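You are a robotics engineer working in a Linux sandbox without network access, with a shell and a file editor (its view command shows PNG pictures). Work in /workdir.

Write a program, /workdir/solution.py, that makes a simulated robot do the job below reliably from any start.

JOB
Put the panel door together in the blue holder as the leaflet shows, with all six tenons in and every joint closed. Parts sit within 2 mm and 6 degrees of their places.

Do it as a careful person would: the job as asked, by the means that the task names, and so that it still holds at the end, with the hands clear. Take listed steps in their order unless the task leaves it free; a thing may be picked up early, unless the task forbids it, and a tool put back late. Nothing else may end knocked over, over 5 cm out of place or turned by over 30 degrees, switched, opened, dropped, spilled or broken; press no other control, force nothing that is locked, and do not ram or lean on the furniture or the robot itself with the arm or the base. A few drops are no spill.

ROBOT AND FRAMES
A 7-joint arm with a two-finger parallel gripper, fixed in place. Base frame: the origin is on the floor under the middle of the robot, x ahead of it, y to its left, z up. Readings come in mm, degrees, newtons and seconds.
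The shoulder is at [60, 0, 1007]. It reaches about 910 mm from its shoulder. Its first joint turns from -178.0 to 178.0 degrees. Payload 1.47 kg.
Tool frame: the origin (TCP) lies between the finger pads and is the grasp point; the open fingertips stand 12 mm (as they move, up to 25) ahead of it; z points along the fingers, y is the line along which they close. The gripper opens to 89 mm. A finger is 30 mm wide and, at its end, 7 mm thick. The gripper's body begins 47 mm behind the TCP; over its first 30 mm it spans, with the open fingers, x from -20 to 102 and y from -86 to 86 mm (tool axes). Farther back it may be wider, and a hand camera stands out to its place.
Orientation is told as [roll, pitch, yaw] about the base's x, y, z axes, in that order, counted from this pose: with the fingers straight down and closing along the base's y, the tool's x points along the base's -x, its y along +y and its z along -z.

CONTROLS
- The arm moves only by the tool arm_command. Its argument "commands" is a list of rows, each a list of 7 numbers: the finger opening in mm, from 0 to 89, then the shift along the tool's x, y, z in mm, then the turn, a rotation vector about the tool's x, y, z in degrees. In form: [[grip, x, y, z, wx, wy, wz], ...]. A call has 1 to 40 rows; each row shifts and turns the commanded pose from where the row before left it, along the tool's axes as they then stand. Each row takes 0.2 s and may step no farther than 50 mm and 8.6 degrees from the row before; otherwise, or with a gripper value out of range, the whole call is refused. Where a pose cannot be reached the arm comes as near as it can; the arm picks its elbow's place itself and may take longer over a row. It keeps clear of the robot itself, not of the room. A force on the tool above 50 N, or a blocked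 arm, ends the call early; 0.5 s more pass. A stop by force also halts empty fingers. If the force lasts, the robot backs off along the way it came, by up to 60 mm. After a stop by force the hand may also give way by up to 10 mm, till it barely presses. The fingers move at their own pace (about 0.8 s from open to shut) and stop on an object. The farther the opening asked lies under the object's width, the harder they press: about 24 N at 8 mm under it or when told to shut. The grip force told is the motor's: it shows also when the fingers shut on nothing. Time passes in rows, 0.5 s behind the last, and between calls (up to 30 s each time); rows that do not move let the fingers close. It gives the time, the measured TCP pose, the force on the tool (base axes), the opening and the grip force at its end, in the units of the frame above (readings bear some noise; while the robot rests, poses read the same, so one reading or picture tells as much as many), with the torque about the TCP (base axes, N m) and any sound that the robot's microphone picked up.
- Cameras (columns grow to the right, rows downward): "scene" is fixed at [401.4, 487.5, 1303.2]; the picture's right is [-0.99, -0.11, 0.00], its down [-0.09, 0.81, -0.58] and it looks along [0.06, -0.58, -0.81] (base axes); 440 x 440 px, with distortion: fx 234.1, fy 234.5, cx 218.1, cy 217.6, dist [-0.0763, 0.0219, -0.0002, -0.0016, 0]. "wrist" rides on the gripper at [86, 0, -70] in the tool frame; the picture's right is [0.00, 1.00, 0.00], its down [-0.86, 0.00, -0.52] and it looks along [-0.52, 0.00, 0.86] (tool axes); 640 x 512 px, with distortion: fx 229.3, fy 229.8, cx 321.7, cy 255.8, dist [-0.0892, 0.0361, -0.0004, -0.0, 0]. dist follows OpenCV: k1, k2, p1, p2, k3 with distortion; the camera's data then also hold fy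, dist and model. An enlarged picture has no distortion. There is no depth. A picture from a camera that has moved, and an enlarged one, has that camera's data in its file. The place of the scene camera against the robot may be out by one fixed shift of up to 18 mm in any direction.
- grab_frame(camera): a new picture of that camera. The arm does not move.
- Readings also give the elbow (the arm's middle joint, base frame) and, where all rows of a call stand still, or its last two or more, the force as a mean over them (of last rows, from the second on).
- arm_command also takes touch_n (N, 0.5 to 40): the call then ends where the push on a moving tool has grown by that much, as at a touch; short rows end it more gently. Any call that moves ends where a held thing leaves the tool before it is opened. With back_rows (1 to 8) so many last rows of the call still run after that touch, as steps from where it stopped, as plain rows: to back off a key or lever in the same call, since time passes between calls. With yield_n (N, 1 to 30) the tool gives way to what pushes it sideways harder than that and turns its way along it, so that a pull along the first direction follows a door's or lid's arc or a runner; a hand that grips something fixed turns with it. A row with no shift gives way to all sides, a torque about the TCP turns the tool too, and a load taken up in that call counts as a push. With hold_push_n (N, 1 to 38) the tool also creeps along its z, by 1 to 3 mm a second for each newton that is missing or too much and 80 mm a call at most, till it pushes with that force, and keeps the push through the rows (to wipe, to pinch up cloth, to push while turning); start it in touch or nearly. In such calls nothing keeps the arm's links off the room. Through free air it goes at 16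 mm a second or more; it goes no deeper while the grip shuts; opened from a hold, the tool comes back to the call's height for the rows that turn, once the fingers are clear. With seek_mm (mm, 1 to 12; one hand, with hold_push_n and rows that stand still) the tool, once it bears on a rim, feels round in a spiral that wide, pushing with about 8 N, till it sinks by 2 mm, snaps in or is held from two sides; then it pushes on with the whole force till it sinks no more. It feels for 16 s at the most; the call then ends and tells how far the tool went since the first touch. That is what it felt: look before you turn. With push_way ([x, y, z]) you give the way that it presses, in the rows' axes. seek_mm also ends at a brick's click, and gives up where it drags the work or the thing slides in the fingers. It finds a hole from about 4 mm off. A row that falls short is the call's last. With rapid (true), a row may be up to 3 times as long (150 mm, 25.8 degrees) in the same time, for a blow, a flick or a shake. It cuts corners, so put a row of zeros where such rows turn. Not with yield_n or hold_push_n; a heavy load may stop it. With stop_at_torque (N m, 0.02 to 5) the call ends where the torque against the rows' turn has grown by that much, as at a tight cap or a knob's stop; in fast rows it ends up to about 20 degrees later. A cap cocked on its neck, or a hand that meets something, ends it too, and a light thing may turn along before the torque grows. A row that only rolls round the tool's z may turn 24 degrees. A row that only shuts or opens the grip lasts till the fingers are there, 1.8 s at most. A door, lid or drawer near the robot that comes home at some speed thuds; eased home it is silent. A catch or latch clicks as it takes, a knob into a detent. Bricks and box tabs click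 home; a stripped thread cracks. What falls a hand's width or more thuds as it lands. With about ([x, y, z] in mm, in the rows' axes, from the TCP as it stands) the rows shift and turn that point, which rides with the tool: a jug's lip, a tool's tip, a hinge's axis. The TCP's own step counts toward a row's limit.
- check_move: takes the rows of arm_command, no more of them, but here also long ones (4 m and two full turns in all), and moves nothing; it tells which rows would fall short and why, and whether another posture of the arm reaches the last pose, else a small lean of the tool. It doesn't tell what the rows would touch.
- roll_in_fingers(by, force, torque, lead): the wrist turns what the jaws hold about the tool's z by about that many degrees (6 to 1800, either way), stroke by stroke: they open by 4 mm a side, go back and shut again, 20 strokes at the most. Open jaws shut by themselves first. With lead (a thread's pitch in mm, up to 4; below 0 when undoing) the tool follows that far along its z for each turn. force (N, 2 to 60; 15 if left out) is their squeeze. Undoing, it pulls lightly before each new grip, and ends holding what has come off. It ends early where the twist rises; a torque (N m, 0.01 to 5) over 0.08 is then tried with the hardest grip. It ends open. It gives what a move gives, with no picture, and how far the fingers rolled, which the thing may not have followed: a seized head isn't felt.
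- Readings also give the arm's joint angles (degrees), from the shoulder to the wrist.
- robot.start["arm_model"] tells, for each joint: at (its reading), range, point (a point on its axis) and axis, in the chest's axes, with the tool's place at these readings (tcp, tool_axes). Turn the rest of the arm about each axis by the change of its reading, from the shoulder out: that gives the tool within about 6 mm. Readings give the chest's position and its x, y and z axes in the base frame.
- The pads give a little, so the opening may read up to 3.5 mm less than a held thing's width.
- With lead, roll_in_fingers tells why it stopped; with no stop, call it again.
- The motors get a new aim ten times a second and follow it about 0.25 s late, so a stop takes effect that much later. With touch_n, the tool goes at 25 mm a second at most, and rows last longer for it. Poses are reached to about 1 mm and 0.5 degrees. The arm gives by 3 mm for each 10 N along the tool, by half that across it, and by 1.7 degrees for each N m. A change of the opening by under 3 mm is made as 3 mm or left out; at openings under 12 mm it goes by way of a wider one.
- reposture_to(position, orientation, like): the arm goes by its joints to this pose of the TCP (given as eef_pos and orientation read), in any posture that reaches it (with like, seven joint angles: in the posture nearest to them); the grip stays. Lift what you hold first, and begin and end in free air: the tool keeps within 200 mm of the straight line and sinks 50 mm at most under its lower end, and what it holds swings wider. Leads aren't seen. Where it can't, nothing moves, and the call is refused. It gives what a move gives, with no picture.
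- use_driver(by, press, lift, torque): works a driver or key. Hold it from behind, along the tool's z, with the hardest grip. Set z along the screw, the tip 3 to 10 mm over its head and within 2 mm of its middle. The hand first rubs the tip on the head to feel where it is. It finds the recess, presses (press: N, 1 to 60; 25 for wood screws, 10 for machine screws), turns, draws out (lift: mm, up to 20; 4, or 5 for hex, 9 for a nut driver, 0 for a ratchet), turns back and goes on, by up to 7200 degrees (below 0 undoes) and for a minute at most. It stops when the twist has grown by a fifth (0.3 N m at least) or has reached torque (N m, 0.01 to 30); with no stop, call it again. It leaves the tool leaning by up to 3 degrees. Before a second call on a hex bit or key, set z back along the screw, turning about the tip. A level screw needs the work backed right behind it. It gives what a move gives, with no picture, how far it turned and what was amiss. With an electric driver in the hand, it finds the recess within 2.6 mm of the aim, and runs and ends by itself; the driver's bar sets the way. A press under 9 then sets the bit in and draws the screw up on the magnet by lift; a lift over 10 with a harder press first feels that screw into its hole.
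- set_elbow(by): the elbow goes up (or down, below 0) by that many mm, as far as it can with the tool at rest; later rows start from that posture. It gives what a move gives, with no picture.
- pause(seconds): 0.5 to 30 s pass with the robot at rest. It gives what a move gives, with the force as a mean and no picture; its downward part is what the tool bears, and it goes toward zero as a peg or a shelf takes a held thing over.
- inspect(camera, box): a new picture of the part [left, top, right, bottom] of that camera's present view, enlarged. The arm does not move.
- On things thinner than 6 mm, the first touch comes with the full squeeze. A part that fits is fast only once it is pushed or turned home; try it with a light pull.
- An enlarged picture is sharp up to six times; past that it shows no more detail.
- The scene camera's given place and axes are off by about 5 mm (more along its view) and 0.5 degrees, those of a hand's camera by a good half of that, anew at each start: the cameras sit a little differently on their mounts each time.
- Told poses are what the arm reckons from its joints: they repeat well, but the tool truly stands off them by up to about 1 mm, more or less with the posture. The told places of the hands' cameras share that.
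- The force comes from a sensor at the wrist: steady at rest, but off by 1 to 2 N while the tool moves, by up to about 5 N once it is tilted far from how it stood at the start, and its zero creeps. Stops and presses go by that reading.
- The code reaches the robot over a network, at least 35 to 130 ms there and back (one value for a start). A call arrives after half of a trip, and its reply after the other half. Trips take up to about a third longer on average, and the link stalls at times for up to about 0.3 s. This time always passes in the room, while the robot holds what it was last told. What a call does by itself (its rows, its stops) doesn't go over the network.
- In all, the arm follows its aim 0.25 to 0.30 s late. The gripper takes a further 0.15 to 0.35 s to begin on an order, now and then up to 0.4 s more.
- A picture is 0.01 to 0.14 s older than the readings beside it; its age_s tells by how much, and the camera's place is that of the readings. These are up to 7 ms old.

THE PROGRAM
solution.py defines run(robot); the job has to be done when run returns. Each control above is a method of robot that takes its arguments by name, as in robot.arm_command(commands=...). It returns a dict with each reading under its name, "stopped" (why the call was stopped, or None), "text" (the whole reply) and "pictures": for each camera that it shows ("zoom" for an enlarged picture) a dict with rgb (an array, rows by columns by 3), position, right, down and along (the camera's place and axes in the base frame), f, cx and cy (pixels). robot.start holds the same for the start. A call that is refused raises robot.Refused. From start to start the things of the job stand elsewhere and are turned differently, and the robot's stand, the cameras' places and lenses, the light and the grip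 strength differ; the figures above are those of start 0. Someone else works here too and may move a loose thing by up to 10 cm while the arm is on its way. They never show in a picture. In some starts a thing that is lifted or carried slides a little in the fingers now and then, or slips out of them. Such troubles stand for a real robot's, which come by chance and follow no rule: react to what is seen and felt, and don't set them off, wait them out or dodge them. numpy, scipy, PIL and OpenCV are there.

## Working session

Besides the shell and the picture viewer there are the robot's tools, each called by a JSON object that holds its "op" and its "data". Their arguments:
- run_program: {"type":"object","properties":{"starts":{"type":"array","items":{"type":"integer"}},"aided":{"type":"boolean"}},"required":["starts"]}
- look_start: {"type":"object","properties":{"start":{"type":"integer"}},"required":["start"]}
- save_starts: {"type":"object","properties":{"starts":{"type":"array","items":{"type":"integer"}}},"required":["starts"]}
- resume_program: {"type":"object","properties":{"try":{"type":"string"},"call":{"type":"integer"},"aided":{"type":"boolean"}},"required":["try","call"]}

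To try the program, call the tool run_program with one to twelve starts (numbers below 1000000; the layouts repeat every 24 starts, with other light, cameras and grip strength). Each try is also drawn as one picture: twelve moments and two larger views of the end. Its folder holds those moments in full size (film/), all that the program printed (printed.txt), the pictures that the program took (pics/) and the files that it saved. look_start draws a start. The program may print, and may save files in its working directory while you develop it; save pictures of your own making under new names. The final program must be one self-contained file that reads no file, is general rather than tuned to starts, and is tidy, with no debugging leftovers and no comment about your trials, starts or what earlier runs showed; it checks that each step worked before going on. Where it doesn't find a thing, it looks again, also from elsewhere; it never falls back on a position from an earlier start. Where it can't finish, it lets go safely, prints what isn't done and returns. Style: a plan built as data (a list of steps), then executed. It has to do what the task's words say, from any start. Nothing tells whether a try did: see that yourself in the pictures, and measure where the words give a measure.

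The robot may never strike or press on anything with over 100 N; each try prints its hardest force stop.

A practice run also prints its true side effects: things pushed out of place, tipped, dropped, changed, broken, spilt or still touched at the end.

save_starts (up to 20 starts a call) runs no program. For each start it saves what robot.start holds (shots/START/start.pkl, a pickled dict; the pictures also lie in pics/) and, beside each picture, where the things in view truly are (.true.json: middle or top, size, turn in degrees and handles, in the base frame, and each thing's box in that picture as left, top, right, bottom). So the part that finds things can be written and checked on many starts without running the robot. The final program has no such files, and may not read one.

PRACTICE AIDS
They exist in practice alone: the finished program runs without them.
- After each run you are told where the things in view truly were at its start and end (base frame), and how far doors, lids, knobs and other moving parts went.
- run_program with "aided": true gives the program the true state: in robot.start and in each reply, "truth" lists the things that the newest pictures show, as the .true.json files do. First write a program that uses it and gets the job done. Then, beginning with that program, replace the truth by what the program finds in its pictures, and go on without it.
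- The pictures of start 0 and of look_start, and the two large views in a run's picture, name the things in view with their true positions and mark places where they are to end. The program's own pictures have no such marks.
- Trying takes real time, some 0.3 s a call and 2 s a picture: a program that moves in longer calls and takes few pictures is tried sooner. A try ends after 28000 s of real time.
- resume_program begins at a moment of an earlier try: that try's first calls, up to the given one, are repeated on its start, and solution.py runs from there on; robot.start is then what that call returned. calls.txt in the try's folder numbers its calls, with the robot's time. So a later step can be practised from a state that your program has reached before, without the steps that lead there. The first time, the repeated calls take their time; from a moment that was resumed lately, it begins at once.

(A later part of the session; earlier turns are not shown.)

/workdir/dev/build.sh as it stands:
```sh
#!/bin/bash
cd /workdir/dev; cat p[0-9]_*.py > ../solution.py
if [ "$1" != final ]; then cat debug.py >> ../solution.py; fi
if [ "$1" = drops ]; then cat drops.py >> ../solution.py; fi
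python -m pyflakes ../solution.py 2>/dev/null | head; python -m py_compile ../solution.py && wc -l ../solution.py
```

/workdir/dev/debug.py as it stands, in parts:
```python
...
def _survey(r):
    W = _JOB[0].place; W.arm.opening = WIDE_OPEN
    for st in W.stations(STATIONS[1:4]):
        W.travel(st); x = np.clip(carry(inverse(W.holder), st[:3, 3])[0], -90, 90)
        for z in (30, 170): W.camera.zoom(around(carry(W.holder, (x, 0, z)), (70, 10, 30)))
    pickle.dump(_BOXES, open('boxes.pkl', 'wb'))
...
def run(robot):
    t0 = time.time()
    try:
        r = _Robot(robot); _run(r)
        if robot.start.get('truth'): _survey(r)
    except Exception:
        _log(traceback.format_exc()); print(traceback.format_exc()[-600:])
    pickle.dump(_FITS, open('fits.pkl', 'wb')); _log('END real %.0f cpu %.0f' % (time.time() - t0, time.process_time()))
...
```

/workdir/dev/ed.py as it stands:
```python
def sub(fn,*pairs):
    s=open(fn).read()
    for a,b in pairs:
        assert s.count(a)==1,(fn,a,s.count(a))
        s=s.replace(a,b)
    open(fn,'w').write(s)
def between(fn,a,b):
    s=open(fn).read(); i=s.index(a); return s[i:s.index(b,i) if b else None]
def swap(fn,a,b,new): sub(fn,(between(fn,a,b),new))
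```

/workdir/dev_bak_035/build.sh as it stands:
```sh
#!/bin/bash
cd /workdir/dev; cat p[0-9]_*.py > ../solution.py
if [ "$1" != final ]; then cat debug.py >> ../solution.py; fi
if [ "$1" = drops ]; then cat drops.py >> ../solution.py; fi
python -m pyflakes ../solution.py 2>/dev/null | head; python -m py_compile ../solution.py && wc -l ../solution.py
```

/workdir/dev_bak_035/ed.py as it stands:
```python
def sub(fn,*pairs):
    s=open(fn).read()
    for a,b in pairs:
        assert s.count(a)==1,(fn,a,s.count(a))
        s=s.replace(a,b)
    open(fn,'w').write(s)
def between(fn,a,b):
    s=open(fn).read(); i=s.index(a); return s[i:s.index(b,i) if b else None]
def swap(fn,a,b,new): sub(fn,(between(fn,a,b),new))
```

{"op": "run_program", "data": {"starts": [1008,1009,1010,1011,1012,1013,1014,1015,1016,1017,1018,1019]}}

```text
start 1008: the program ran to its end; ended at 1041 s after 420 calls; force stops 0; side effects: none; picture: runs/036_start1008/film.png
truly, at the start (base frame, mm): door stile middle [605.0, 71.0, 769.0], turned 103.0 degrees; door stile middle [535.0, 80.0, 769.0], turned -90.0 degrees; end rail middle [783.0, 205.0, 811.0], turned -77.0 degrees; middle rail middle [733.0, 318.0, 811.0], turned -34.0 degrees; end rail middle [746.0, 457.0, 811.0], turned -11.0 degrees; loose tenon middle [520.0, 415.0, 767.0], turned -90.0 degrees; loose tenon middle [520.0, 365.0, 767.0], turned -90.0 degrees; loose tenon middle [520.0, 315.0, 767.0], turned -90.0 degrees; loose tenon middle [575.0, 415.0, 767.0], turned -90.0 degrees; loose tenon middle [575.0, 365.0, 767.0], turned -90.0 degrees; loose tenon middle [575.0, 315.0, 767.0], turned -90.0 degrees; door panel middle [582.0, -220.0, 818.0], turned -90.0 degrees; door panel middle [682.0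, -220.0, 818.0], turned -90.0 degrees
truly, at the end (base frame, mm): door stile middle [705.0, 80.0, 779.0], turned -90.0 degrees; door stile middle [535.0, 80.0, 769.0], turned -90.0 degrees; end rail middle [708.0, -70.0, 862.0], turned 90.0 degrees; middle rail middle [709.0, 81.0, 862.0], turned 91.0 degrees; end rail middle [705.0, 230.0, 861.0], turned -90.0 degrees; loose tenon middle [520.0, 415.0, 767.0], turned -90.0 degrees; loose tenon middle [520.0, 365.0, 767.0], turned -90.0 degrees; loose tenon middle [575.0, 365.0, 767.0], turned -90.0 degrees; door panel middle [708.0, 5.0, 861.0], turned 90.0 degrees; door panel middle [678.0, 36.0, 815.0], turned 92.0 degrees
Setback: the arm was stopped on its way (stopped in row 8: the held thing left the tool; the commanded pose is now the measured one).
Setback: the panel slipped out of the fingers.
Setback: no panel can be taken as it lies.
Setback: no panel can be taken as it lies.
Setback: no panel can be taken as it lies.
Setback: no panel can be taken as it lies.
Setback: no panel can be taken as it lies.
Setback: no panel can be taken as it lies.
Setback: no panel can be taken as it lies.
Not done: two panels down the grooves.
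Not done: three tenons into the rails.
Not done: upper stile onto the tenons.
Not done: closing the joints.

start 1009: the program ran to its end; ended at 732 s after 393 calls; force stops 0; side effects: none; picture: runs/036_start1009/film.png
truly, at the start (base frame, mm): door stile middle [610.0, 80.0, 769.0], turned -90.0 degrees; door stile middle [535.0, 80.0, 769.0], turned -90.0 degrees; end rail middle [644.0, 448.0, 811.0], turned -19.0 degrees; middle rail middle [750.0, 438.0, 811.0], turned -78.0 degrees; end rail middle [870.0, 351.0, 793.0], turned -5.0 degrees; loose tenon middle [520.0, 415.0, 767.0], turned -90.0 degrees; loose tenon middle [520.0, 365.0, 767.0], turned -90.0 degrees; loose tenon middle [520.0, 315.0, 767.0], turned -90.0 degrees; loose tenon middle [575.0, 415.0, 767.0], turned -90.0 degrees; loose tenon middle [575.0, 365.0, 767.0], turned -90.0 degrees; loose tenon middle [575.0, 315.0, 767.0], turned -90.0 degrees; door panel middle [582.0, -220.0, 818.0], turned -90.0 degrees; door panel middle [682.0, -220.0, 818.0], turned -90.0 degrees; door parts board middle [645.0, 80.0, 755.0], turned -90.0 degrees
truly, at the end (base frame, mm): door stile middle [705.0, 80.0, 779.0], turned -90.0 degrees; door stile middle [705.0, 79.0, 944.0], turned -90.0 degrees; end rail middle [704.0, 230.0, 861.0], turned -90.0 degrees; middle rail middle [705.0, 80.0, 861.0], turned -90.0 degrees; end rail middle [705.0, -70.0, 861.0], turned 90.0 degrees; door panel middle [705.0, 5.0, 861.0], turned 90.0 degrees; door panel middle [705.0, 154.0, 861.0], turned 90.0 degrees; door parts board middle [645.0, 80.0, 755.0], turned -90.0 degrees; door holder middle [705.0, 80.0, 763.0], turned -90.0 degrees
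The door is put together.

start 1010: the program ran to its end; ended at 906 s after 464 calls; force stops 0; side effects: none; picture: runs/036_start1010/film.png
truly, at the start (base frame, mm): door stile middle [440.0, -65.0, 769.0], turned -90.0 degrees; door stile middle [385.0, -20.0, 769.0], turned -90.0 degrees; end rail middle [638.0, 6.0, 811.0], turned 88.0 degrees; middle rail middle [645.0, 218.0, 811.0], turned 13.0 degrees; end rail middle [531.0, 336.0, 811.0], turned -112.0 degrees; loose tenon middle [370.0, 315.0, 767.0], turned -90.0 degrees; loose tenon middle [370.0, 265.0, 767.0], turned -90.0 degrees; loose tenon middle [370.0, 215.0, 767.0], turned -90.0 degrees; loose tenon middle [425.0, 315.0, 767.0], turned -90.0 degrees; loose tenon middle [425.0, 265.0, 767.0], turned -90.0 degrees; loose tenon middle [425.0, 215.0, 767.0], turned -90.0 degrees; door panel middle [432.0, -320.0, 818.0], turned -90.0 degrees; door panel middle [532.0, -320.0, 818.0], turned -90.0 degrees; door parts board middle [495.0, -20.0, 755.0], turned -90.0 degrees; door holder middle [555.0, -20.0, 763.0], turned -90.0 degrees
truly, at the end (base frame, mm): door stile middle [555.0, -20.0, 779.0], turned -90.0 degrees; door stile middle [555.0, -20.0, 944.0], turned -90.0 degrees; end rail middle [555.0, -170.0, 861.0], turned 90.0 degrees; middle rail middle [555.0, -20.0, 861.0], turned -90.0 degrees; end rail middle [555.0, 130.0, 861.0], turned -89.0 degrees; door panel middle [555.0, 55.0, 861.0], turned 90.0 degrees; door panel middle [555.0, -94.0, 861.0], turned -90.0 degrees; door holder middle [555.0, -20.0, 763.0], turned -90.0 degrees; door parts board middle [495.0, -20.0, 755.0], turned -90.0 degrees
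Setback: the end rail slipped out of the fingers.
Setback: the stile does not go home.
The door is put together.

start 1011: the program ran to its end; ended at 762 s after 400 calls; force stops 0; side effects: none; picture: runs/036_start1011/film.png
truly, at the start (base frame, mm): door stile middle [510.0, 30.0, 769.0], turned -90.0 degrees; door stile middle [435.0, 30.0, 769.0], turned -90.0 degrees; end rail middle [561.0, 450.0, 802.0], turned 127.0 degrees; middle rail middle [724.0, 386.0, 802.0], turned -87.0 degrees; end rail middle [670.0, 417.0, 811.0], turned 75.0 degrees; loose tenon middle [420.0, 365.0, 767.0], turned -90.0 degrees; loose tenon middle [420.0, 315.0, 767.0], turned -90.0 degrees; loose tenon middle [420.0, 265.0, 767.0], turned -90.0 degrees; loose tenon middle [475.0, 365.0, 767.0], turned -90.0 degrees; loose tenon middle [475.0, 315.0, 767.0], turned -90.0 degrees; loose tenon middle [475.0, 265.0, 767.0], turned -90.0 degrees; door panel middle [482.0, -270.0, 818.0], turned -90.0 degrees; door panel middle [583.0, -270.0, 818.0], turned -90.0 degrees; door parts board middle [545.0, 30.0, 755.0], turned -90.0 degrees; door holder middle [605.0, 30.0, 763.0], turned -90.0 degrees
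truly, at the end (base frame, mm): door stile middle [606.0, 30.0, 779.0], turned -90.0 degrees; door stile middle [606.0, 31.0, 944.0], turned -90.0 degrees; end rail middle [606.0, 180.0, 861.0], turned -90.0 degrees; middle rail middle [606.0, 31.0, 861.0], turned -91.0 degrees; end rail middle [606.0, -119.0, 861.0], turned 91.0 degrees; door panel middle [606.0, -44.0, 861.0], turned -90.0 degrees; door panel middle [606.0, 105.0, 861.0], turned 90.0 degrees; door holder middle [605.0, 30.0, 763.0], turned -90.0 degrees; door parts board middle [545.0, 30.0, 755.0], turned -90.0 degrees; door leaflet middle [838.0, -41.0, 873.0], turned -94.0 degrees
The door is put together.

start 1012: the program ran to its end; ended at 696 s after 385 calls; force stops 0; side effects: none; picture: runs/036_start1012/film.png
truly, at the start (base frame, mm): door stile middle [467.0, 220.0, 769.0], turned -96.0 degrees; door stile middle [385.0, 180.0, 769.0], turned -90.0 degrees; end rail middle [338.0, 372.0, 811.0], turned 19.0 degrees; middle rail middle [639.0, 432.0, 811.0], turned -15.0 degrees; end rail middle [530.0, 401.0, 811.0], turned 65.0 degrees; loose tenon middle [370.0, 515.0, 767.0], turned -90.0 degrees; loose tenon middle [370.0, 465.0, 767.0], turned -90.0 degrees; loose tenon middle [370.0, 415.0, 767.0], turned -90.0 degrees; loose tenon middle [425.0, 515.0, 767.0], turned -90.0 degrees; loose tenon middle [425.0, 465.0, 767.0], turned -90.0 degrees; loose tenon middle [425.0, 415.0, 767.0], turned -90.0 degrees; door panel middle [432.0, -120.0, 818.0], turned -90.0 degrees; door panel middle [533.0, -120.0, 818.0], turned -90.0 degrees; door parts board middle [495.0, 180.0, 755.0], turned -90.0 degrees; door holder middle [555.0, 180.0, 763.0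], turned -90.0 degrees
truly, at the end (base frame, mm): door stile middle [555.0, 181.0, 779.0], turned -90.0 degrees; door stile middle [555.0, 181.0, 944.0], turned -90.0 degrees; end rail middle [555.0, 31.0, 861.0], turned 90.0 degrees; middle rail middle [555.0, 181.0, 861.0], turned 90.0 degrees; end rail middle [555.0, 331.0, 861.0], turned -90.0 degrees; door panel middle [555.0, 106.0, 861.0], turned 90.0 degrees; door panel middle [555.0, 256.0, 861.0], turned 90.0 degrees; door parts board middle [495.0, 180.0, 755.0], turned -90.0 degrees; door holder middle [555.0, 180.0, 763.0], turned -90.0 degrees; door leaflet middle [796.0, 249.0, 873.0], turned -92.0 degrees
The door is put together.

start 1013: the program ran to its end; ended at 754 s after 404 calls; force stops 0; side effects: none; picture: runs/036_start1013/film.png
truly, at the start (base frame, mm): door stile middle [510.0, 80.0, 769.0], turned -90.0 degrees; door stile middle [435.0, 80.0, 769.0], turned -90.0 degrees; end rail middle [550.0, 325.0, 811.0], turned -175.0 degrees; middle rail middle [797.0, 430.0, 750.0], turned 104.0 degrees; end rail middle [699.0, 316.0, 811.0], turned -175.0 degrees; loose tenon middle [420.0, 415.0, 767.0], turned -90.0 degrees; loose tenon middle [420.0, 365.0, 767.0], turned -90.0 degrees; loose tenon middle [420.0, 315.0, 767.0], turned -90.0 degrees; loose tenon middle [475.0, 415.0, 767.0], turned -90.0 degrees; loose tenon middle [475.0, 365.0, 767.0], turned -90.0 degrees; loose tenon middle [475.0, 315.0, 767.0], turned -90.0 degrees; door panel middle [482.0, -220.0, 818.0], turned -90.0 degrees; door panel middle [582.0, -220.0, 818.0], turned -90.0 degrees
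truly, at the end (base frame, mm): door stile middle [605.0, 79.0, 779.0], turned -90.0 degrees; door stile middle [606.0, 79.0, 944.0], turned -90.0 degrees; end rail middle [605.0, -71.0, 861.0], turned 90.0 degrees; middle rail middle [605.0, 79.0, 861.0], turned -90.0 degrees; end rail middle [606.0, 229.0, 861.0], turned -90.0 degrees; door panel middle [605.0, 3.0, 861.0], turned 90.0 degrees; door panel middle [605.0, 154.0, 861.0], turned 90.0 degrees; door holder middle [605.0, 80.0, 763.0], turned -90.0 degrees; door parts board middle [545.0, 80.0, 755.0], turned -90.0 degrees
The door is put together.

start 1014: the program ran to its end; ended at 740 s after 331 calls; force stops 0; side effects: none; picture: runs/036_start1014/film.png
truly, at the start (base frame, mm): door stile middle [560.0, 30.0, 769.0], turned -90.0 degrees; door stile middle [485.0, 30.0, 769.0], turned -90.0 degrees; end rail middle [482.0, 457.0, 802.0], turned -116.0 degrees; middle rail middle [756.0, 380.0, 811.0], turned 98.0 degrees; end rail middle [832.0, 313.0, 750.0], turned 90.0 degrees; loose tenon middle [470.0, 365.0, 767.0], turned -90.0 degrees; loose tenon middle [470.0, 315.0, 767.0], turned -90.0 degrees; loose tenon middle [470.0, 265.0, 767.0], turned -90.0 degrees; loose tenon middle [525.0, 365.0, 767.0], turned -90.0 degrees; loose tenon middle [525.0, 315.0, 767.0], turned -90.0 degrees; loose tenon middle [525.0, 265.0, 767.0], turned -90.0 degrees; door panel middle [532.0, -270.0, 818.0], turned -90.0 degrees; door panel middle [632.0, -270.0, 818.0], turned -90.0 degrees; door holder middle [655.0, 30.0, 763.0], turned -90.0 degrees; door parts board middle [595.0, 30.0, 755.0], turned -90.0 degrees; blue t-shirt middle [662.0, -532.0, 758.0],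 its own corners (two of the hem, then the upper outer ends) [[512.0, -647.0, 742.0], [595.0, -521.0, 765.0], [545.0, -594.0, 746.0], [424.0, -567.0, 747.0]], the middle of its top edge [526.0, -405.0, 742.0], 25% lying open
truly, at the end (base frame, mm): door stile middle [655.0, 29.0, 779.0], turned -90.0 degrees; door stile middle [485.0, 30.0, 769.0], turned -90.0 degrees; end rail middle [654.0, -121.0, 861.0], turned 90.0 degrees; middle rail middle [655.0, 29.0, 861.0], turned 90.0 degrees; end rail middle [888.0, 340.0, 750.0], turned 90.0 degrees; loose tenon middle [470.0, 365.0, 767.0], turned -90.0 degrees; loose tenon middle [470.0, 265.0, 767.0], turned -90.0 degrees; loose tenon middle [655.0, 179.0, 799.0], turned -90.0 degrees; loose tenon middle [525.0, 265.0, 767.0], turned -90.0 degrees; door panel middle [532.0, -270.0, 818.0], turned -90.0 degrees; door panel middle [632.0, -270.0, 818.0], turned -90.0 degrees
Setback: the end rail has been moved.
Setback: no end rail can be taken as it lies.
Setback: no end rail can be taken as it lies.
Setback: no end rail can be taken as it lies.
Setback: no end rail can be taken as it lies.
Setback: no end rail can be taken as it lies.
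Setback: no end rail can be taken as it lies.
Setback: no end rail can be taken as it lies.
Setback: no end rail can be taken as it lies.
Not done: three rails onto the tenons, grooves inward.
Not done: two panels down the grooves.
Not done: three tenons into the rails.
Not done: upper stile onto the tenons.
Not done: closing the joints.

start 1015: the program ran to its end; ended at 927 s after 490 calls; force stops 0; side effects: none; picture: runs/036_start1015/film.png
truly, at the start (base frame, mm): door stile middle [560.0, 80.0, 769.0], turned -90.0 degrees; door stile middle [485.0, 80.0, 769.0], turned -90.0 degrees; end rail middle [425.0, 498.0, 802.0], turned 64.0 degrees; middle rail middle [712.0, 298.0, 811.0], turned 10.0 degrees; end rail middle [850.0, 340.0, 750.0], turned 77.0 degrees; loose tenon middle [470.0, 415.0, 767.0], turned -90.0 degrees; loose tenon middle [470.0, 365.0, 767.0], turned -90.0 degrees; loose tenon middle [470.0, 315.0, 767.0], turned -90.0 degrees; loose tenon middle [525.0, 415.0, 767.0], turned -90.0 degrees; loose tenon middle [525.0, 365.0, 767.0], turned -90.0 degrees; loose tenon middle [525.0, 315.0, 767.0], turned -90.0 degrees; door panel middle [532.0, -220.0, 818.0], turned -90.0 degrees; door panel middle [632.0, -220.0, 818.0], turned -90.0 degrees; door parts board middle [595.0, 80.0, 755.0], turned -90.0 degrees; door holder middle [655.0, 80.0, 763.0], turned -90.0 degrees
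truly, at the end (base frame, mm): door stile middle [655.0, 80.0, 779.0], turned -90.0 degrees; door stile middle [656.0, 79.0, 944.0], turned -90.0 degrees; end rail middle [655.0, 229.0, 861.0], turned -89.0 degrees; middle rail middle [656.0, 79.0, 861.0], turned 89.0 degrees; end rail middle [656.0, -70.0, 861.0], turned 89.0 degrees; door panel middle [656.0, 5.0, 861.0], turned 90.0 degrees; door panel middle [656.0, 154.0, 861.0], turned 90.0 degrees; door holder middle [655.0, 80.0, 763.0], turned -90.0 degrees; door parts board middle [595.0, 80.0, 755.0], turned -90.0 degrees; door leaflet middle [877.0, 68.0, 873.0], turned -90.0 degrees
Setback: the arm was stopped on its way (stopped in row 8: the held thing left the tool; the commanded pose is now the measured one).
Setback: the middle rail slipped out of the fingers.
Setback: the arm was stopped on its way (stopped in row 6: the held thing left the tool; the commanded pose is now the measured one).
Setback: the middle rail slipped out of the fingers.
The door is put together.

start 1016: the program ran to its end; ended at 852 s after 449 calls; force stops 0; side effects: none; picture: runs/036_start1016/film.png
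truly, at the start (base frame, mm): door stile middle [610.0, 80.0, 769.0], turned -90.0 degrees; door stile middle [535.0, 80.0, 769.0], turned -90.0 degrees; end rail middle [787.0, 130.0, 811.0], turned -148.0 degrees; middle rail middle [752.0, 318.0, 811.0], turned 58.0 degrees; end rail middle [738.0, 437.0, 811.0], turned 13.0 degrees; loose tenon middle [520.0, 415.0, 767.0], turned -90.0 degrees; loose tenon middle [520.0, 365.0, 767.0], turned -90.0 degrees; loose tenon middle [520.0, 315.0, 767.0], turned -90.0 degrees; loose tenon middle [575.0, 415.0, 767.0], turned -90.0 degrees; loose tenon middle [575.0, 365.0, 767.0], turned -90.0 degrees; loose tenon middle [575.0, 315.0, 767.0], turned -90.0 degrees; door panel middle [582.0, -220.0, 818.0], turned -90.0 degrees; door panel middle [682.0, -220.0, 818.0], turned -90.0 degrees; door parts board middle [645.0, 80.0, 755.0], turned -90.0 degrees; door holder middle [705.0, 80.0, 763.0], turned -90.0 degrees
truly, at the end (base frame, mm): door stile middle [705.0, 80.0, 779.0], turned -90.0 degrees; door stile middle [705.0, 79.0, 944.0], turned -90.0 degrees; end rail middle [705.0, 229.0, 861.0], turned -89.0 degrees; middle rail middle [705.0, 79.0, 861.0], turned 89.0 degrees; end rail middle [706.0, -71.0, 861.0], turned 90.0 degrees; door panel middle [705.0, 154.0, 861.0], turned 90.0 degrees; door panel middle [705.0, 4.0, 861.0], turned 90.0 degrees; door parts board middle [645.0, 80.0, 755.0], turned -90.0 degrees; door holder middle [705.0, 80.0, 763.0], turned -90.0 degrees
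Setback: the arm was stopped on its way (stopped in row 8: the held thing left the tool; the commanded pose is now the measured one).
Setback: the tenon slipped out of the fingers.
The door is put together.

start 1017: the program ran to its end; ended at 731 s after 382 calls; force stops 0; side effects: none; picture: runs/036_start1017/film.png
truly, at the start (base frame, mm): door stile middle [560.0, -20.0, 769.0], turned -90.0 degrees; door stile middle [485.0, -20.0, 769.0], turned -90.0 degrees; end rail middle [590.0, 201.0, 811.0], turned -123.0 degrees; middle rail middle [687.0, 360.0, 811.0], turned 161.0 degrees; end rail middle [744.0, 333.0, 811.0], turned 78.0 degrees; loose tenon middle [470.0, 315.0, 767.0], turned -90.0 degrees; loose tenon middle [470.0, 265.0, 767.0], turned -90.0 degrees; loose tenon middle [470.0, 215.0, 767.0], turned -90.0 degrees; loose tenon middle [525.0, 315.0, 767.0], turned -90.0 degrees; loose tenon middle [525.0, 265.0, 767.0], turned -90.0 degrees; loose tenon middle [525.0, 215.0, 767.0], turned -90.0 degrees; door panel middle [532.0, -320.0, 818.0], turned -90.0 degrees; door panel middle [632.0, -320.0, 818.0], turned -90.0 degrees; door parts board middle [595.0, -20.0, 755.0], turned -90.0 degrees; door holder middle [655.0, -20.0, 763.0], turned -90.0 degrees
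truly, at the end (base frame, mm): door stile middle [655.0, -21.0, 779.0], turned -90.0 degrees; door stile middle [655.0, -21.0, 944.0], turned -90.0 degrees; end rail middle [655.0, -170.0, 861.0], turned 90.0 degrees; middle rail middle [656.0, -21.0, 861.0], turned 90.0 degrees; end rail middle [655.0, 129.0, 861.0], turned -90.0 degrees; door panel middle [655.0, 54.0, 861.0], turned 90.0 degrees; door panel middle [655.0, -95.0, 861.0], turned -90.0 degrees; door holder middle [655.0, -20.0, 763.0], turned -90.0 degrees; door parts board middle [595.0, -20.0, 755.0], turned -90.0 degrees; door leaflet middle [903.0, -112.0, 873.0], turned -94.0 degrees
The door is put together.

start 1018: the program ran to its end; ended at 706 s after 383 calls; force stops 0; side effects: none; picture: runs/036_start1018/film.png
truly, at the start (base frame, mm): door stile middle [460.0, 130.0, 769.0], turned -90.0 degrees; door stile middle [385.0, 130.0, 769.0], turned -90.0 degrees; end rail middle [468.0, 357.0, 811.0], turned 112.0 degrees; middle rail middle [601.0, 368.0, 811.0], turned -136.0 degrees; end rail middle [630.0, 476.0, 811.0], turned 7.0 degrees; loose tenon middle [370.0, 465.0, 767.0], turned -90.0 degrees; loose tenon middle [370.0, 415.0, 767.0], turned -90.0 degrees; loose tenon middle [370.0, 365.0, 767.0], turned -90.0 degrees; loose tenon middle [425.0, 465.0, 767.0], turned -90.0 degrees; loose tenon middle [425.0, 415.0, 767.0], turned -90.0 degrees; loose tenon middle [425.0, 365.0, 767.0], turned -90.0 degrees; door panel middle [432.0, -170.0, 818.0], turned -90.0 degrees; door panel middle [532.0, -170.0, 818.0], turned -90.0 degrees; door parts board middle [495.0, 130.0, 755.0], turned -90.0 degrees; door holder middle [555.0, 130.0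, 763.0], turned -90.0 degrees
truly, at the end (base frame, mm): door stile middle [555.0, 131.0, 779.0], turned -90.0 degrees; door stile middle [555.0, 130.0, 944.0], turned -90.0 degrees; end rail middle [555.0, 281.0, 861.0], turned -90.0 degrees; middle rail middle [555.0, 131.0, 861.0], turned -90.0 degrees; end rail middle [555.0, -19.0, 861.0], turned 90.0 degrees; door panel middle [555.0, 55.0, 861.0], turned 90.0 degrees; door panel middle [555.0, 206.0, 861.0], turned 90.0 degrees; door parts board middle [495.0, 130.0, 755.0], turned -90.0 degrees; door holder middle [555.0, 130.0, 763.0], turned -90.0 degrees
The door is put together.

start 1019: the program ran to its end; ended at 696 s after 383 calls; force stops 0; side effects: none; picture: runs/036_start1019/film.png
truly, at the start (base frame, mm): door stile middle [560.0, 130.0, 769.0], turned -90.0 degrees; door stile middle [485.0, 130.0, 769.0], turned -90.0 degrees; end rail middle [445.0, 317.0, 811.0], turned 116.0 degrees; middle rail middle [646.0, 492.0, 811.0], turned -133.0 degrees; end rail middle [645.0, 354.0, 811.0], turned 53.0 degrees; loose tenon middle [470.0, 465.0, 767.0], turned -90.0 degrees; loose tenon middle [470.0, 415.0, 767.0], turned -90.0 degrees; loose tenon middle [470.0, 365.0, 767.0], turned -90.0 degrees; loose tenon middle [525.0, 465.0, 767.0], turned -90.0 degrees; loose tenon middle [525.0, 415.0, 767.0], turned -90.0 degrees; loose tenon middle [525.0, 365.0, 767.0], turned -90.0 degrees; door panel middle [532.0, -170.0, 818.0], turned -90.0 degrees; door panel middle [632.0, -170.0, 818.0], turned -90.0 degrees; door parts board middle [595.0, 130.0, 755.0], turned -90.0 degrees; door holder middle [655.0, 130.0, 763.0], turned -90.0 degrees
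truly, at the end (base frame, mm): door stile middle [655.0, 130.0, 779.0], turned -90.0 degrees; door stile middle [655.0, 130.0, 944.0], turned -90.0 degrees; end rail middle [655.0, 280.0, 861.0], turned -90.0 degrees; middle rail middle [655.0, 129.0, 861.0], turned -90.0 degrees; end rail middle [655.0, -20.0, 861.0], turned 90.0 degrees; door panel middle [655.0, 54.0, 861.0], turned 90.0 degrees; door panel middle [655.0, 204.0, 861.0], turned 90.0 degrees; door parts board middle [595.0, 130.0, 755.0], turned -90.0 degrees; door holder middle [655.0, 130.0, 763.0], turned -90.0 degrees
The door is put together.
```

View /workdir/runs/036_start1014/film.png

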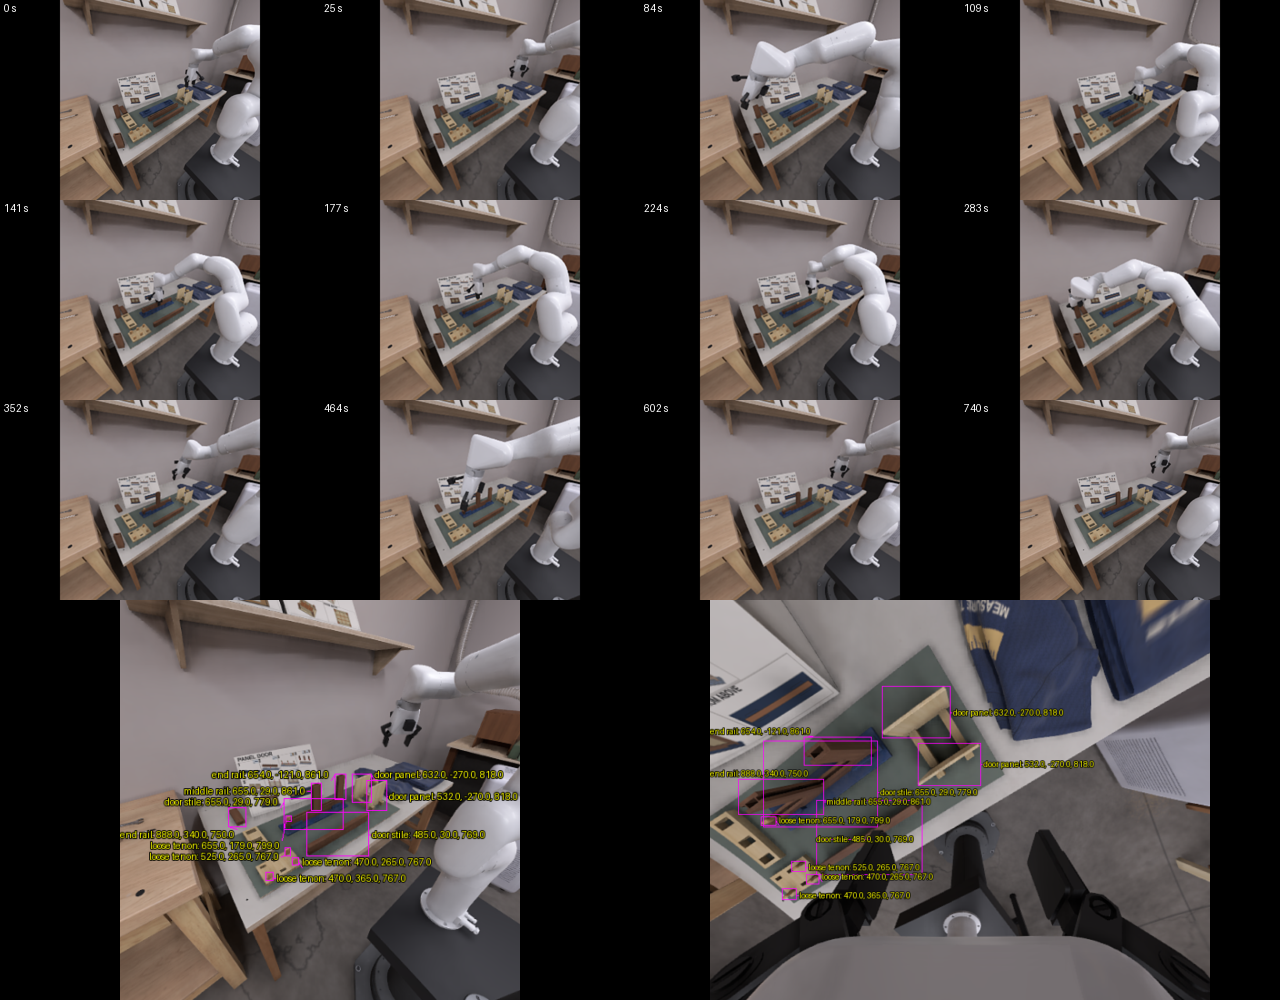

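View /workdir/runs/036_start1008/film.png

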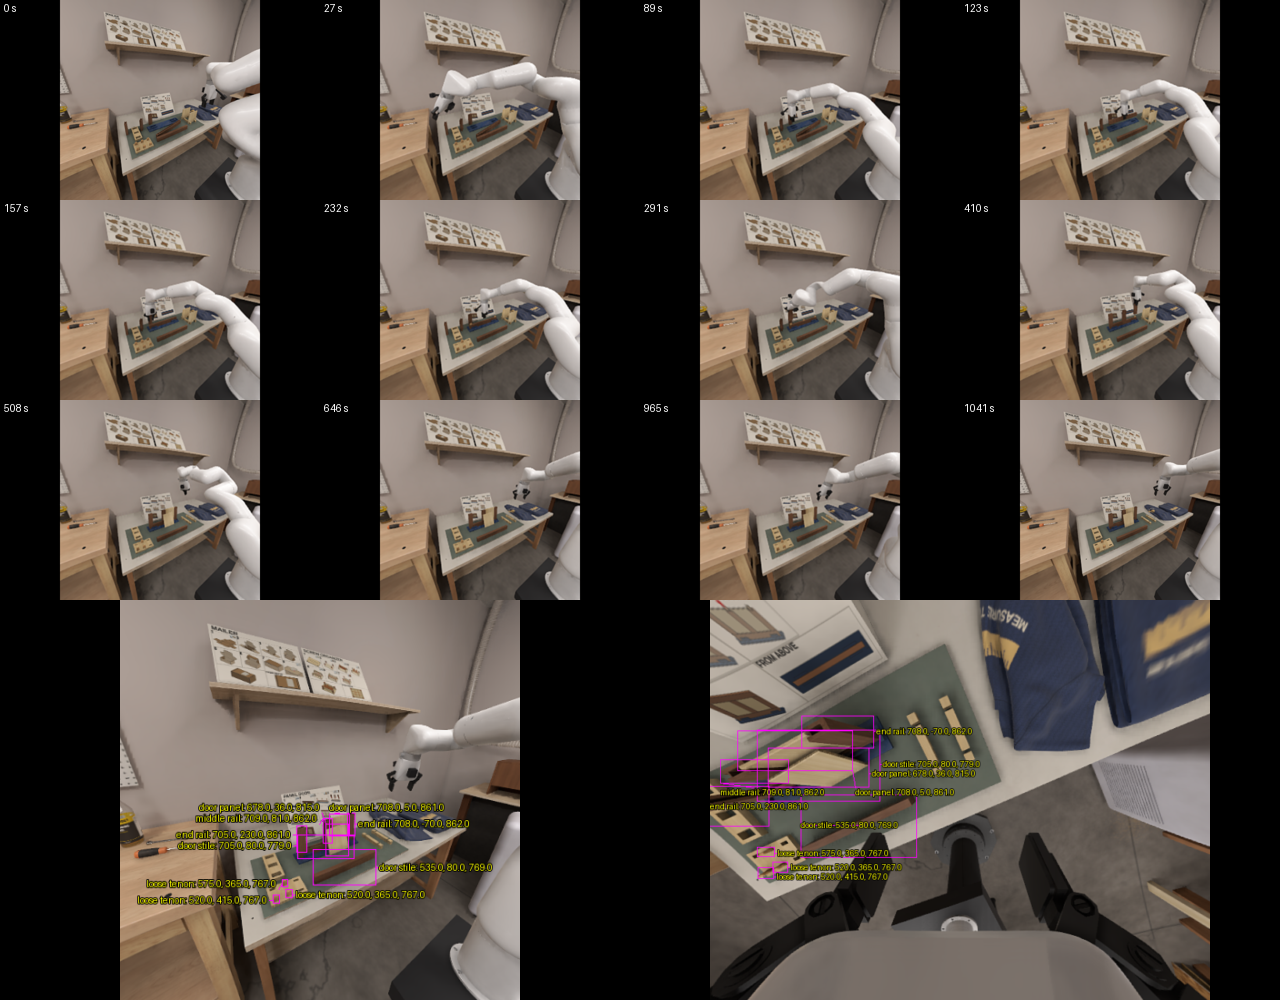

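```bash
cd /workdir/dev; sed -n 40,264p p6_plan.py; sed -n 1,75p p2_arm.py
```

```text
    @property
    def opening(self):
        return self.width + FINGER_ROOM


@cache
def grasps_of(shape):
    holds, firm_area, sure_area = HOLDS[shape]
    thin, _, long = np.argsort(shape.half)
    grasps = []
    for axis, side, turn in itertools.product(np.flatnonzero(shape.half < 25), (1, -1), range(0, 360, 15)):
        width, closing = 2 * shape.half[axis], np.eye(3)[axis] * side
        approach = carry(spin(closing * turn), np.eye(3)[thin if axis == long else long])
        axes = np.c_[np.cross(closing, approach), closing, approach]
        tips = [(hold + approach * bite, firm_area) for hold in holds for bite in (-9, -6, -3, 0, 3, 6, 10, 14)]
        tips += [(pinch + axes[:, 0] * corner, 10) for pinch in PINCHES.get(shape, ()) for corner in (0, 15, -15)]
        for tip, least_area in {(tuple(tip * (closing == 0)), area) for tip, area in tips}:
            pad = carry(frame(axes, tip), PAD)
            pad = pad[shape.hull.contain(pad)]
            area, tool = 4 * len(pad), backed(frame(axes, tip), fingertip(width))
            if area > least_area and (HAND_BODY + HAND_CAMERA).at(tool).clearance(shape.hull) > 6:
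                cost = 3 * max(0, 1 - area / sure_area) + 0.1 * area / sure_area + 0.8 * (axis != thin)
                # How a panel is turned in the fingers shows only if the camera sees down its side.
                if shape is PANEL:
                    cost += 0.12 * np.clip(shape.half[0] + 6 - abs(carry(tool, CAMERA_PLACE)[0]), 0, 12)
                grasps.append(Grasp(tool, pad.mean(0), width, area > firm_area and axis != long, cost))
    return grasps


def tools_of(grasps, pose):
    return pose @ np.reshape([grasp.tool for grasp in grasps], (-1, 4, 4))


@dataclass
class Scoop:
    """A grasp of a lying part that begins askew, with one fingertip under an edge.

    The path holds the tool's poses in the part's frame as it lies: before the edge, at the edge,
    and then swinging the part up about its far edge until it lies flat between the pads.
    """
    grasp: Grasp
    opening: float
    path: np.ndarray


@cache
def scoops_of(shape):
    """The ways to scoop up a flat part, those with the deepest bite first."""
    scoops, width = [], 2 * shape.half[1]
    for bite, skew, aside, inward, up, side in itertools.product(
            (22, 16, 11, 7, 4.5), range(10, 56, 5), (0, 25, -25), (Z, -Z, X, -X), (Y, -Y), (1, -1)):
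        along = np.cross(up, inward)
        near, far = (inward * shape.half * end - up * width / 2 + along * aside for end in (-1, 1))
        axes = np.c_[along * side, up * side, inward]
        tool = backed(frame(axes, near + inward * bite + up * width / 2), fingertip(width))
        opening = (width + 6.5 + bite * np.sin(np.radians(skew))) / np.cos(np.radians(skew))
        pinch = shift(near) @ spin(along * skew) @ shift(up * (opening - width) / 2 - near) @ tool
        swing = [shift(far - near + carry(spin(along * turn), near - far)) @ pinch
                 for turn in np.linspace(0, skew, 6)[1:]]
        path = [shift(inward * -(bite + 8)) @ pinch, shift(inward * 4) @ pinch, *swing]
        scoops.append(Scoop(Grasp(tool, near + inward * bite / 2 + up * width / 2, width, True, 0), opening,
                            np.array(path)))
    return scoops


def touching(spot, yaw, lean):
    """The tool's pose in which the lowest edge of the closed fingertips rests on a spot."""
    tool = tool_pose(spot, yaw, lean)
    ends = carry(tool, [(x, y, fingertip(0)) for x, y in oblong(-15, 15, -7, 7)])
    return shift(spot - ends[ends[:, 2] < ends[:, 2].min() + 0.5].mean(0)) @ tool


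@dataclass
class Transfer:
    """A way to bring a part to a goal: the grasp, and the part's pose at the goal."""
    grasp: Grasp
    goal: np.ndarray
    cost: float

    @property
    def tool(self):
        return self.goal @ self.grasp.tool


class Planner:
    """Finds poses and paths that the arm can reach and that keep clear of given obstacles."""

    def __init__(self, kinematics):
        self.kinematics = kinematics
        self.tried = []

    def reaches(self, tools):
        return (self.kinematics.overreach(tools) == 0) & (np.abs(self.kinematics.twist(tools)) < 135)

    def room(self, tool, carried, obstacles):
        """The clearance of the arm's end, with the boxes that ride on the tool."""
        return (carried.at(tool) + self.kinematics.forearm(tool)).clearance(obstacles)

    def posture_costs(self, shape, grasps, pose, rise):
        """For each grasp, how awkward it is to hold a part so; infinite beyond the arm's reach or under the part."""
        floor, tools = shape.hull.at(pose).corners()[:, 2].min(), tools_of(grasps, pose)
        levers = np.linalg.norm(np.reshape([grasp.contact for grasp in grasps], (-1, 3)) @ pose[:2, :3].T, axis=1)
        costs = ((lean_of(tools) / 35) ** 2 + levers * shape.half.prod() / 1e6
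                 + np.abs(self.kinematics.twist(tools)) / 600)
        within = self.reaches(np.array([tools, raised(tools, rise), backed(tools)])).all(0)
        tips = tools[:, 2, 3] + tools[:, 2, 2] * 24 - np.abs(tools[:, 2, 0]) * 15
        return np.where(within & (lean_of(tools) < 62) & (tips > floor), costs, np.inf)

    def grasps_in_reach(self, shape, pose):
        return list(itertools.compress(
            grasps_of(shape), np.isfinite(self.posture_costs(shape, grasps_of(shape), pose, LIFT))))

    def attempts(self, pose):
        """The tool's poses in which a part has been gone for before, though it is still there."""
        return [tool for place, tool in self.tried if np.linalg.norm(place - pose[:3, 3]) < 5]

    def tightness(self, tool, grasp, obstacles, rise):
        """The cost of little room for the hand at a grasp, on coming and on leaving."""
        opened, closed = hand_boxes(grasp.opening), hand_boxes(grasp.width)
        room = np.inf
        for stop, hand in [(tool, opened + closed), (backed(tool, STAND_OFF / 2), opened), (backed(tool), opened),
                           (raised(tool, rise / 2), closed), (raised(tool, rise), closed)]:
            room = min(room, self.room(stop, hand, obstacles))
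            if room < (1.5 if grasp.firm else 0.5):
                return np.inf
        return 0.3 * max(0, 7 - room)

    def mover(self, shape, pose, obstacles):
        """A function that gives a part's best transfer to one of some goals, entered from `rise` above; or None."""
        @cache
        def cramped(index):
            return self.tightness(tools[index], grasps[index], obstacles, LIFT)

        def transfer(goals, rise):
            goals = [goal @ turn for goal in goals for turn in shape.symmetries]
            costs = taking + np.array([self.posture_costs(shape, grasps, goal, rise) for goal in goals])
            best = Transfer(None, None, np.inf)
            for i, j in zip(*np.unravel_index(np.argsort(costs, axis=None), costs.shape)):
                if costs[i, j] >= best.cost - 0.05:
                    break
                cost = costs[i, j] + cramped(j)
                if cost < best.cost:
                    cost += self.tightness(goals[i] @ grasps[j].tool, grasps[j], obstacles, rise)
                if cost < best.cost:
                    best = Transfer(grasps[j], goals[i], cost)
            return best if best.grasp else None

        grasps = self.grasps_in_reach(shape, pose)
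        tools = tools_of(grasps, pose)
        failures = sum(np.abs((tools - tool) * (50, 50, 50, 1)).max((1, 2)) < 15 for tool in self.attempts(pose))
        taking = (np.array([grasp.cost + 2 * (not grasp.firm) for grasp in grasps])
                  + self.posture_costs(shape, grasps, pose, LIFT) / 2 + failures)
        return transfer

    def scoops(self, shape, pose, obstacles):
        """Yields the ways in which a lying panel can be scooped up, the best first."""
        scoops = scoops_of(shape) if shape is PANEL else []
        paths = pose @ np.array([[backed(scoop.path[0]), *scoop.path, raised(scoop.path[-1], 0)]
                                 for scoop in scoops]).reshape(-1, 9, 4, 4)
        paths[:, -1] = raised(paths[:, -1], LIFT)
        for index in np.flatnonzero(self.reaches(paths).all(1) & (lean_of(paths[:, 0]) < 62)):
            hand = hand_boxes(scoops[index].opening)
            if all(self.room(stop, hand, obstacles) > 0.2 for stop in paths[index, [2, 1, 0, 3, 5, 7, 8]]):
                yield scoops[index]

    def can_take(self, shape, pose, obstacles):
        """Whether several grasps have room on a part."""
        return sum(self.tightness(pose @ grasp.tool, grasp, obstacles, LIFT) < np.inf
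                   for grasp in self.grasps_in_reach(shape, pose)[::3]) >= 3

    def fingertips_behind(self, hull, way):
        """Yields poses of the closed fingertips close behind a part's middle, the lowest and plainest first."""
        hand, middle = hand_boxes(0), hull.poses[0, :3, 3]
        heights = np.arange(hull.corners()[:, 2].min() + 2, middle[2] + 5, 10)[:2]
        for height, lean, twist in itertools.product(heights, (0, 20, -20, 35, -35, 45, -45), (90, -90, 0, 180)):
            tool = touching(np.r_[middle[:2], height], heading(way) + twist, np.cross(Z, way)[:2] * lean)
            tools = (shift(-way * back) @ tool for back in itertools.count(10, 3))
            yield next(tool for tool in tools if hand.at(tool).clearance(hull) > 2)

    def pushes(self, shape, pose, obstacles, table):
        """Yields where the fingertips can be set and how they can push a part from there, the shortest way first."""
        hand, body = hand_boxes(0), shape.hull.grown(-2)
        for length, turn in itertools.product((20, 35, 60, 90, 130, 180, 240, 310, 390), range(0, 360, 30)):
            way = carry(spin(Z * (heading(pose[:3, np.argmin(np.abs(pose[2, :3]))]) + turn)), X)
            stops = np.array([shift(way * along) for along in np.linspace(0, length, length // 10 + 1)])
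            track = stops[1:] @ pose
            if not table.contain(track[:, :3, 3])[-1] or body.at(*track).clearance(obstacles) < 0:
                continue
            for tool in self.fingertips_behind(shape.hull.at(pose), way):
                path = np.array([raised(tool, LIFT), *stops @ tool, raised(stops[-1] @ tool, LIFT)])
                if self.reaches(path).all() and all(self.room(stop, hand, obstacles) > 0.5 for stop in path):
                    yield tool, way * length
                    break

    def within_reach(self, pose):
        """The pose, brought towards the robot or away from it until the arm can take it."""
        inward = unit((self.kinematics.shoulder - pose[:3, 3]) * (1, 1, 0))
        too_far = self.kinematics.overreach(pose) > 0
        for _ in range(60):
            if self.kinematics.overreach(pose) == 0:
                break
            pose = shift(inward * (6 if too_far else -6)) @ pose
        return pose

    def route(self, start, end, carried, obstacles, least_height):
        """The lowest path from one pose to another that keeps well clear, or None."""
        def clear(poses, margin):
            return all(self.room(pose, carried, obstacles) >= margin for pose in poses)

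        rooms = np.array([self.room(pose, carried, obstacles) for pose in (start, end)])
        for (margin, snug), rise in itertools.product(((24, 6), (24, 2.5), (10, 2.5), (8, 0.5)), range(0, 330, 20)):
            leaving, coming = np.minimum(rooms - 0.5, snug)
            height = max(min(start[2, 3], end[2, 3]), least_height) + rise
            first, last = (self.within_reach(raised(pose, max(0, height - pose[2, 3]))) for pose in (start, end))
            if not clear([first, last], margin):
                continue
            across = [self.within_reach(pose) for pose in self.kinematics.sweep(first, last)]
            finely = [pose for pair in zip([first] + across, across) for pose in straight(*pair, 18)]
            if (clear(straight(start, first, 10), leaving) and clear(straight(last, end, 10), coming)
                    and clear(finely, margin)):
                return straight(start, first) + across + straight(last, end)
        return None


# ---------------------------------------------------------------- arm and hand

TOOL_DOWN = frame(np.diag([-1.0, 1.0, -1.0]))
WIDE_OPEN = 89.0
CAMERA_PLACE = np.array([86.0, 0.0, -70.0])
HAND_BODY = Boxes.spanning(
    (-20, 20, -50, 50, -77, -47), (-36, 36, -50, 50, -150, -77), (-64, -30, -16, 16, -125, -80),
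    (-46, 46, -46, 46, -290, -150))
HAND_CAMERA = Boxes.spanning((72, 106, -15, 15, -100, -64), (30, 85, -7, 7, -135, -85))


def fingertip(opening):
    """How far the fingertips stand ahead of the TCP; they swing on 55 mm links."""
    return np.sqrt(55.0 ** 2 - (opening / 2 - 8.9) ** 2) - 29.8


def finger_boxes(opening):
    pad, tip = opening / 2, fingertip(opening)
    finger = [(15, pad, pad + 7, tip - 12, tip), (15, pad, pad + 12, tip - 37, tip - 12),
              (16, pad, pad + 26, tip - 60, tip - 37), (14, 20, max(pad + 42, 68), -100, tip - 52)]
    return Boxes.spanning(*[(-x, x, side * y0, side * y1, z0, z1)
                            for x, y0, y1, z0, z1 in finger for side in (1, -1)])


@cache
def hand_boxes(opening):
    return finger_boxes(opening) + HAND_BODY + HAND_CAMERA


def tool_pose(place, yaw, lean=(0, 0)):
    """The tool turned about the vertical, then leant by a horizontal rotation vector."""
    return shift(place) @ spin([*lean, 0]) @ spin(Z * yaw) @ TOOL_DOWN


def yaw_of(tools):
    return np.degrees(np.arctan2(-tools[..., 1, 0] - tools[..., 0, 1], tools[..., 1, 1] - tools[..., 0, 0]))


def lean_of(tools):
    return np.degrees(np.arccos(np.clip(-tools[..., 2, 2], -1, 1)))


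def straight(start, end, step=40.0, turn=7.5):
    """Evenly spaced poses after the start, up to the end."""
    change = difference(start, end)
    count = int(max(np.linalg.norm(change[:3]) / step, np.linalg.norm(change[3:]) / turn)) + 1
    return [start @ nudge(change * (i + 1) / count) for i in range(count)]


def nearest_on(path, pose):
    """The pose on the path that is nearest to a given one, or that one if it lies well off the path."""
    fine = [path[0]] + [stop for pair in zip(path, path[1:]) for stop in straight(*pair, 0.5, 0.2)]
    best = min(fine, key=lambda stop: np.abs((stop - pose) * (200, 200, 200, 1)).sum())
    return best if np.all(np.less(distance(best, pose), (4, 1.5))) else pose


class Kinematics:
    """What the arm can reach, from the model that the robot tells."""

    def __init__(self, start):
        model = start["arm_model"]
        chest = frame(np.transpose(start["chest axes"]), start["chest position"])
        self.rest = np.array(model["at"])
        self.limits = np.array(model["range"])
        self.points = carry(chest, model["point"])
        self.axes = unit(np.array(model["axis"]) @ chest[:3, :3].T)
        self.tool = chest @ frame(np.transpose(model["tool_axes"]), model["tcp"])
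        self.shoulder, elbow, wrist = self.points[[1, 3, 5]]
        self.span = np.linalg.norm(elbow - self.shoulder) + np.linalg.norm(wrist - elbow)
        wrist = carry(inverse(self.tool), wrist)
        self.wrist_back, self.wrist_aside = -wrist[2], np.linalg.norm(wrist[:2])

    def bearing(self, places):
        return heading(places[..., :2] - self.shoulder[:2])
```

```bash
cd /workdir/dev; python - <<'E'
from ed import *
sub('debug.py',('''        if robot.start.get('truth'): _survey(r)
''',''))
E
./build.sh
```

```text
2253 ../solution.py
```

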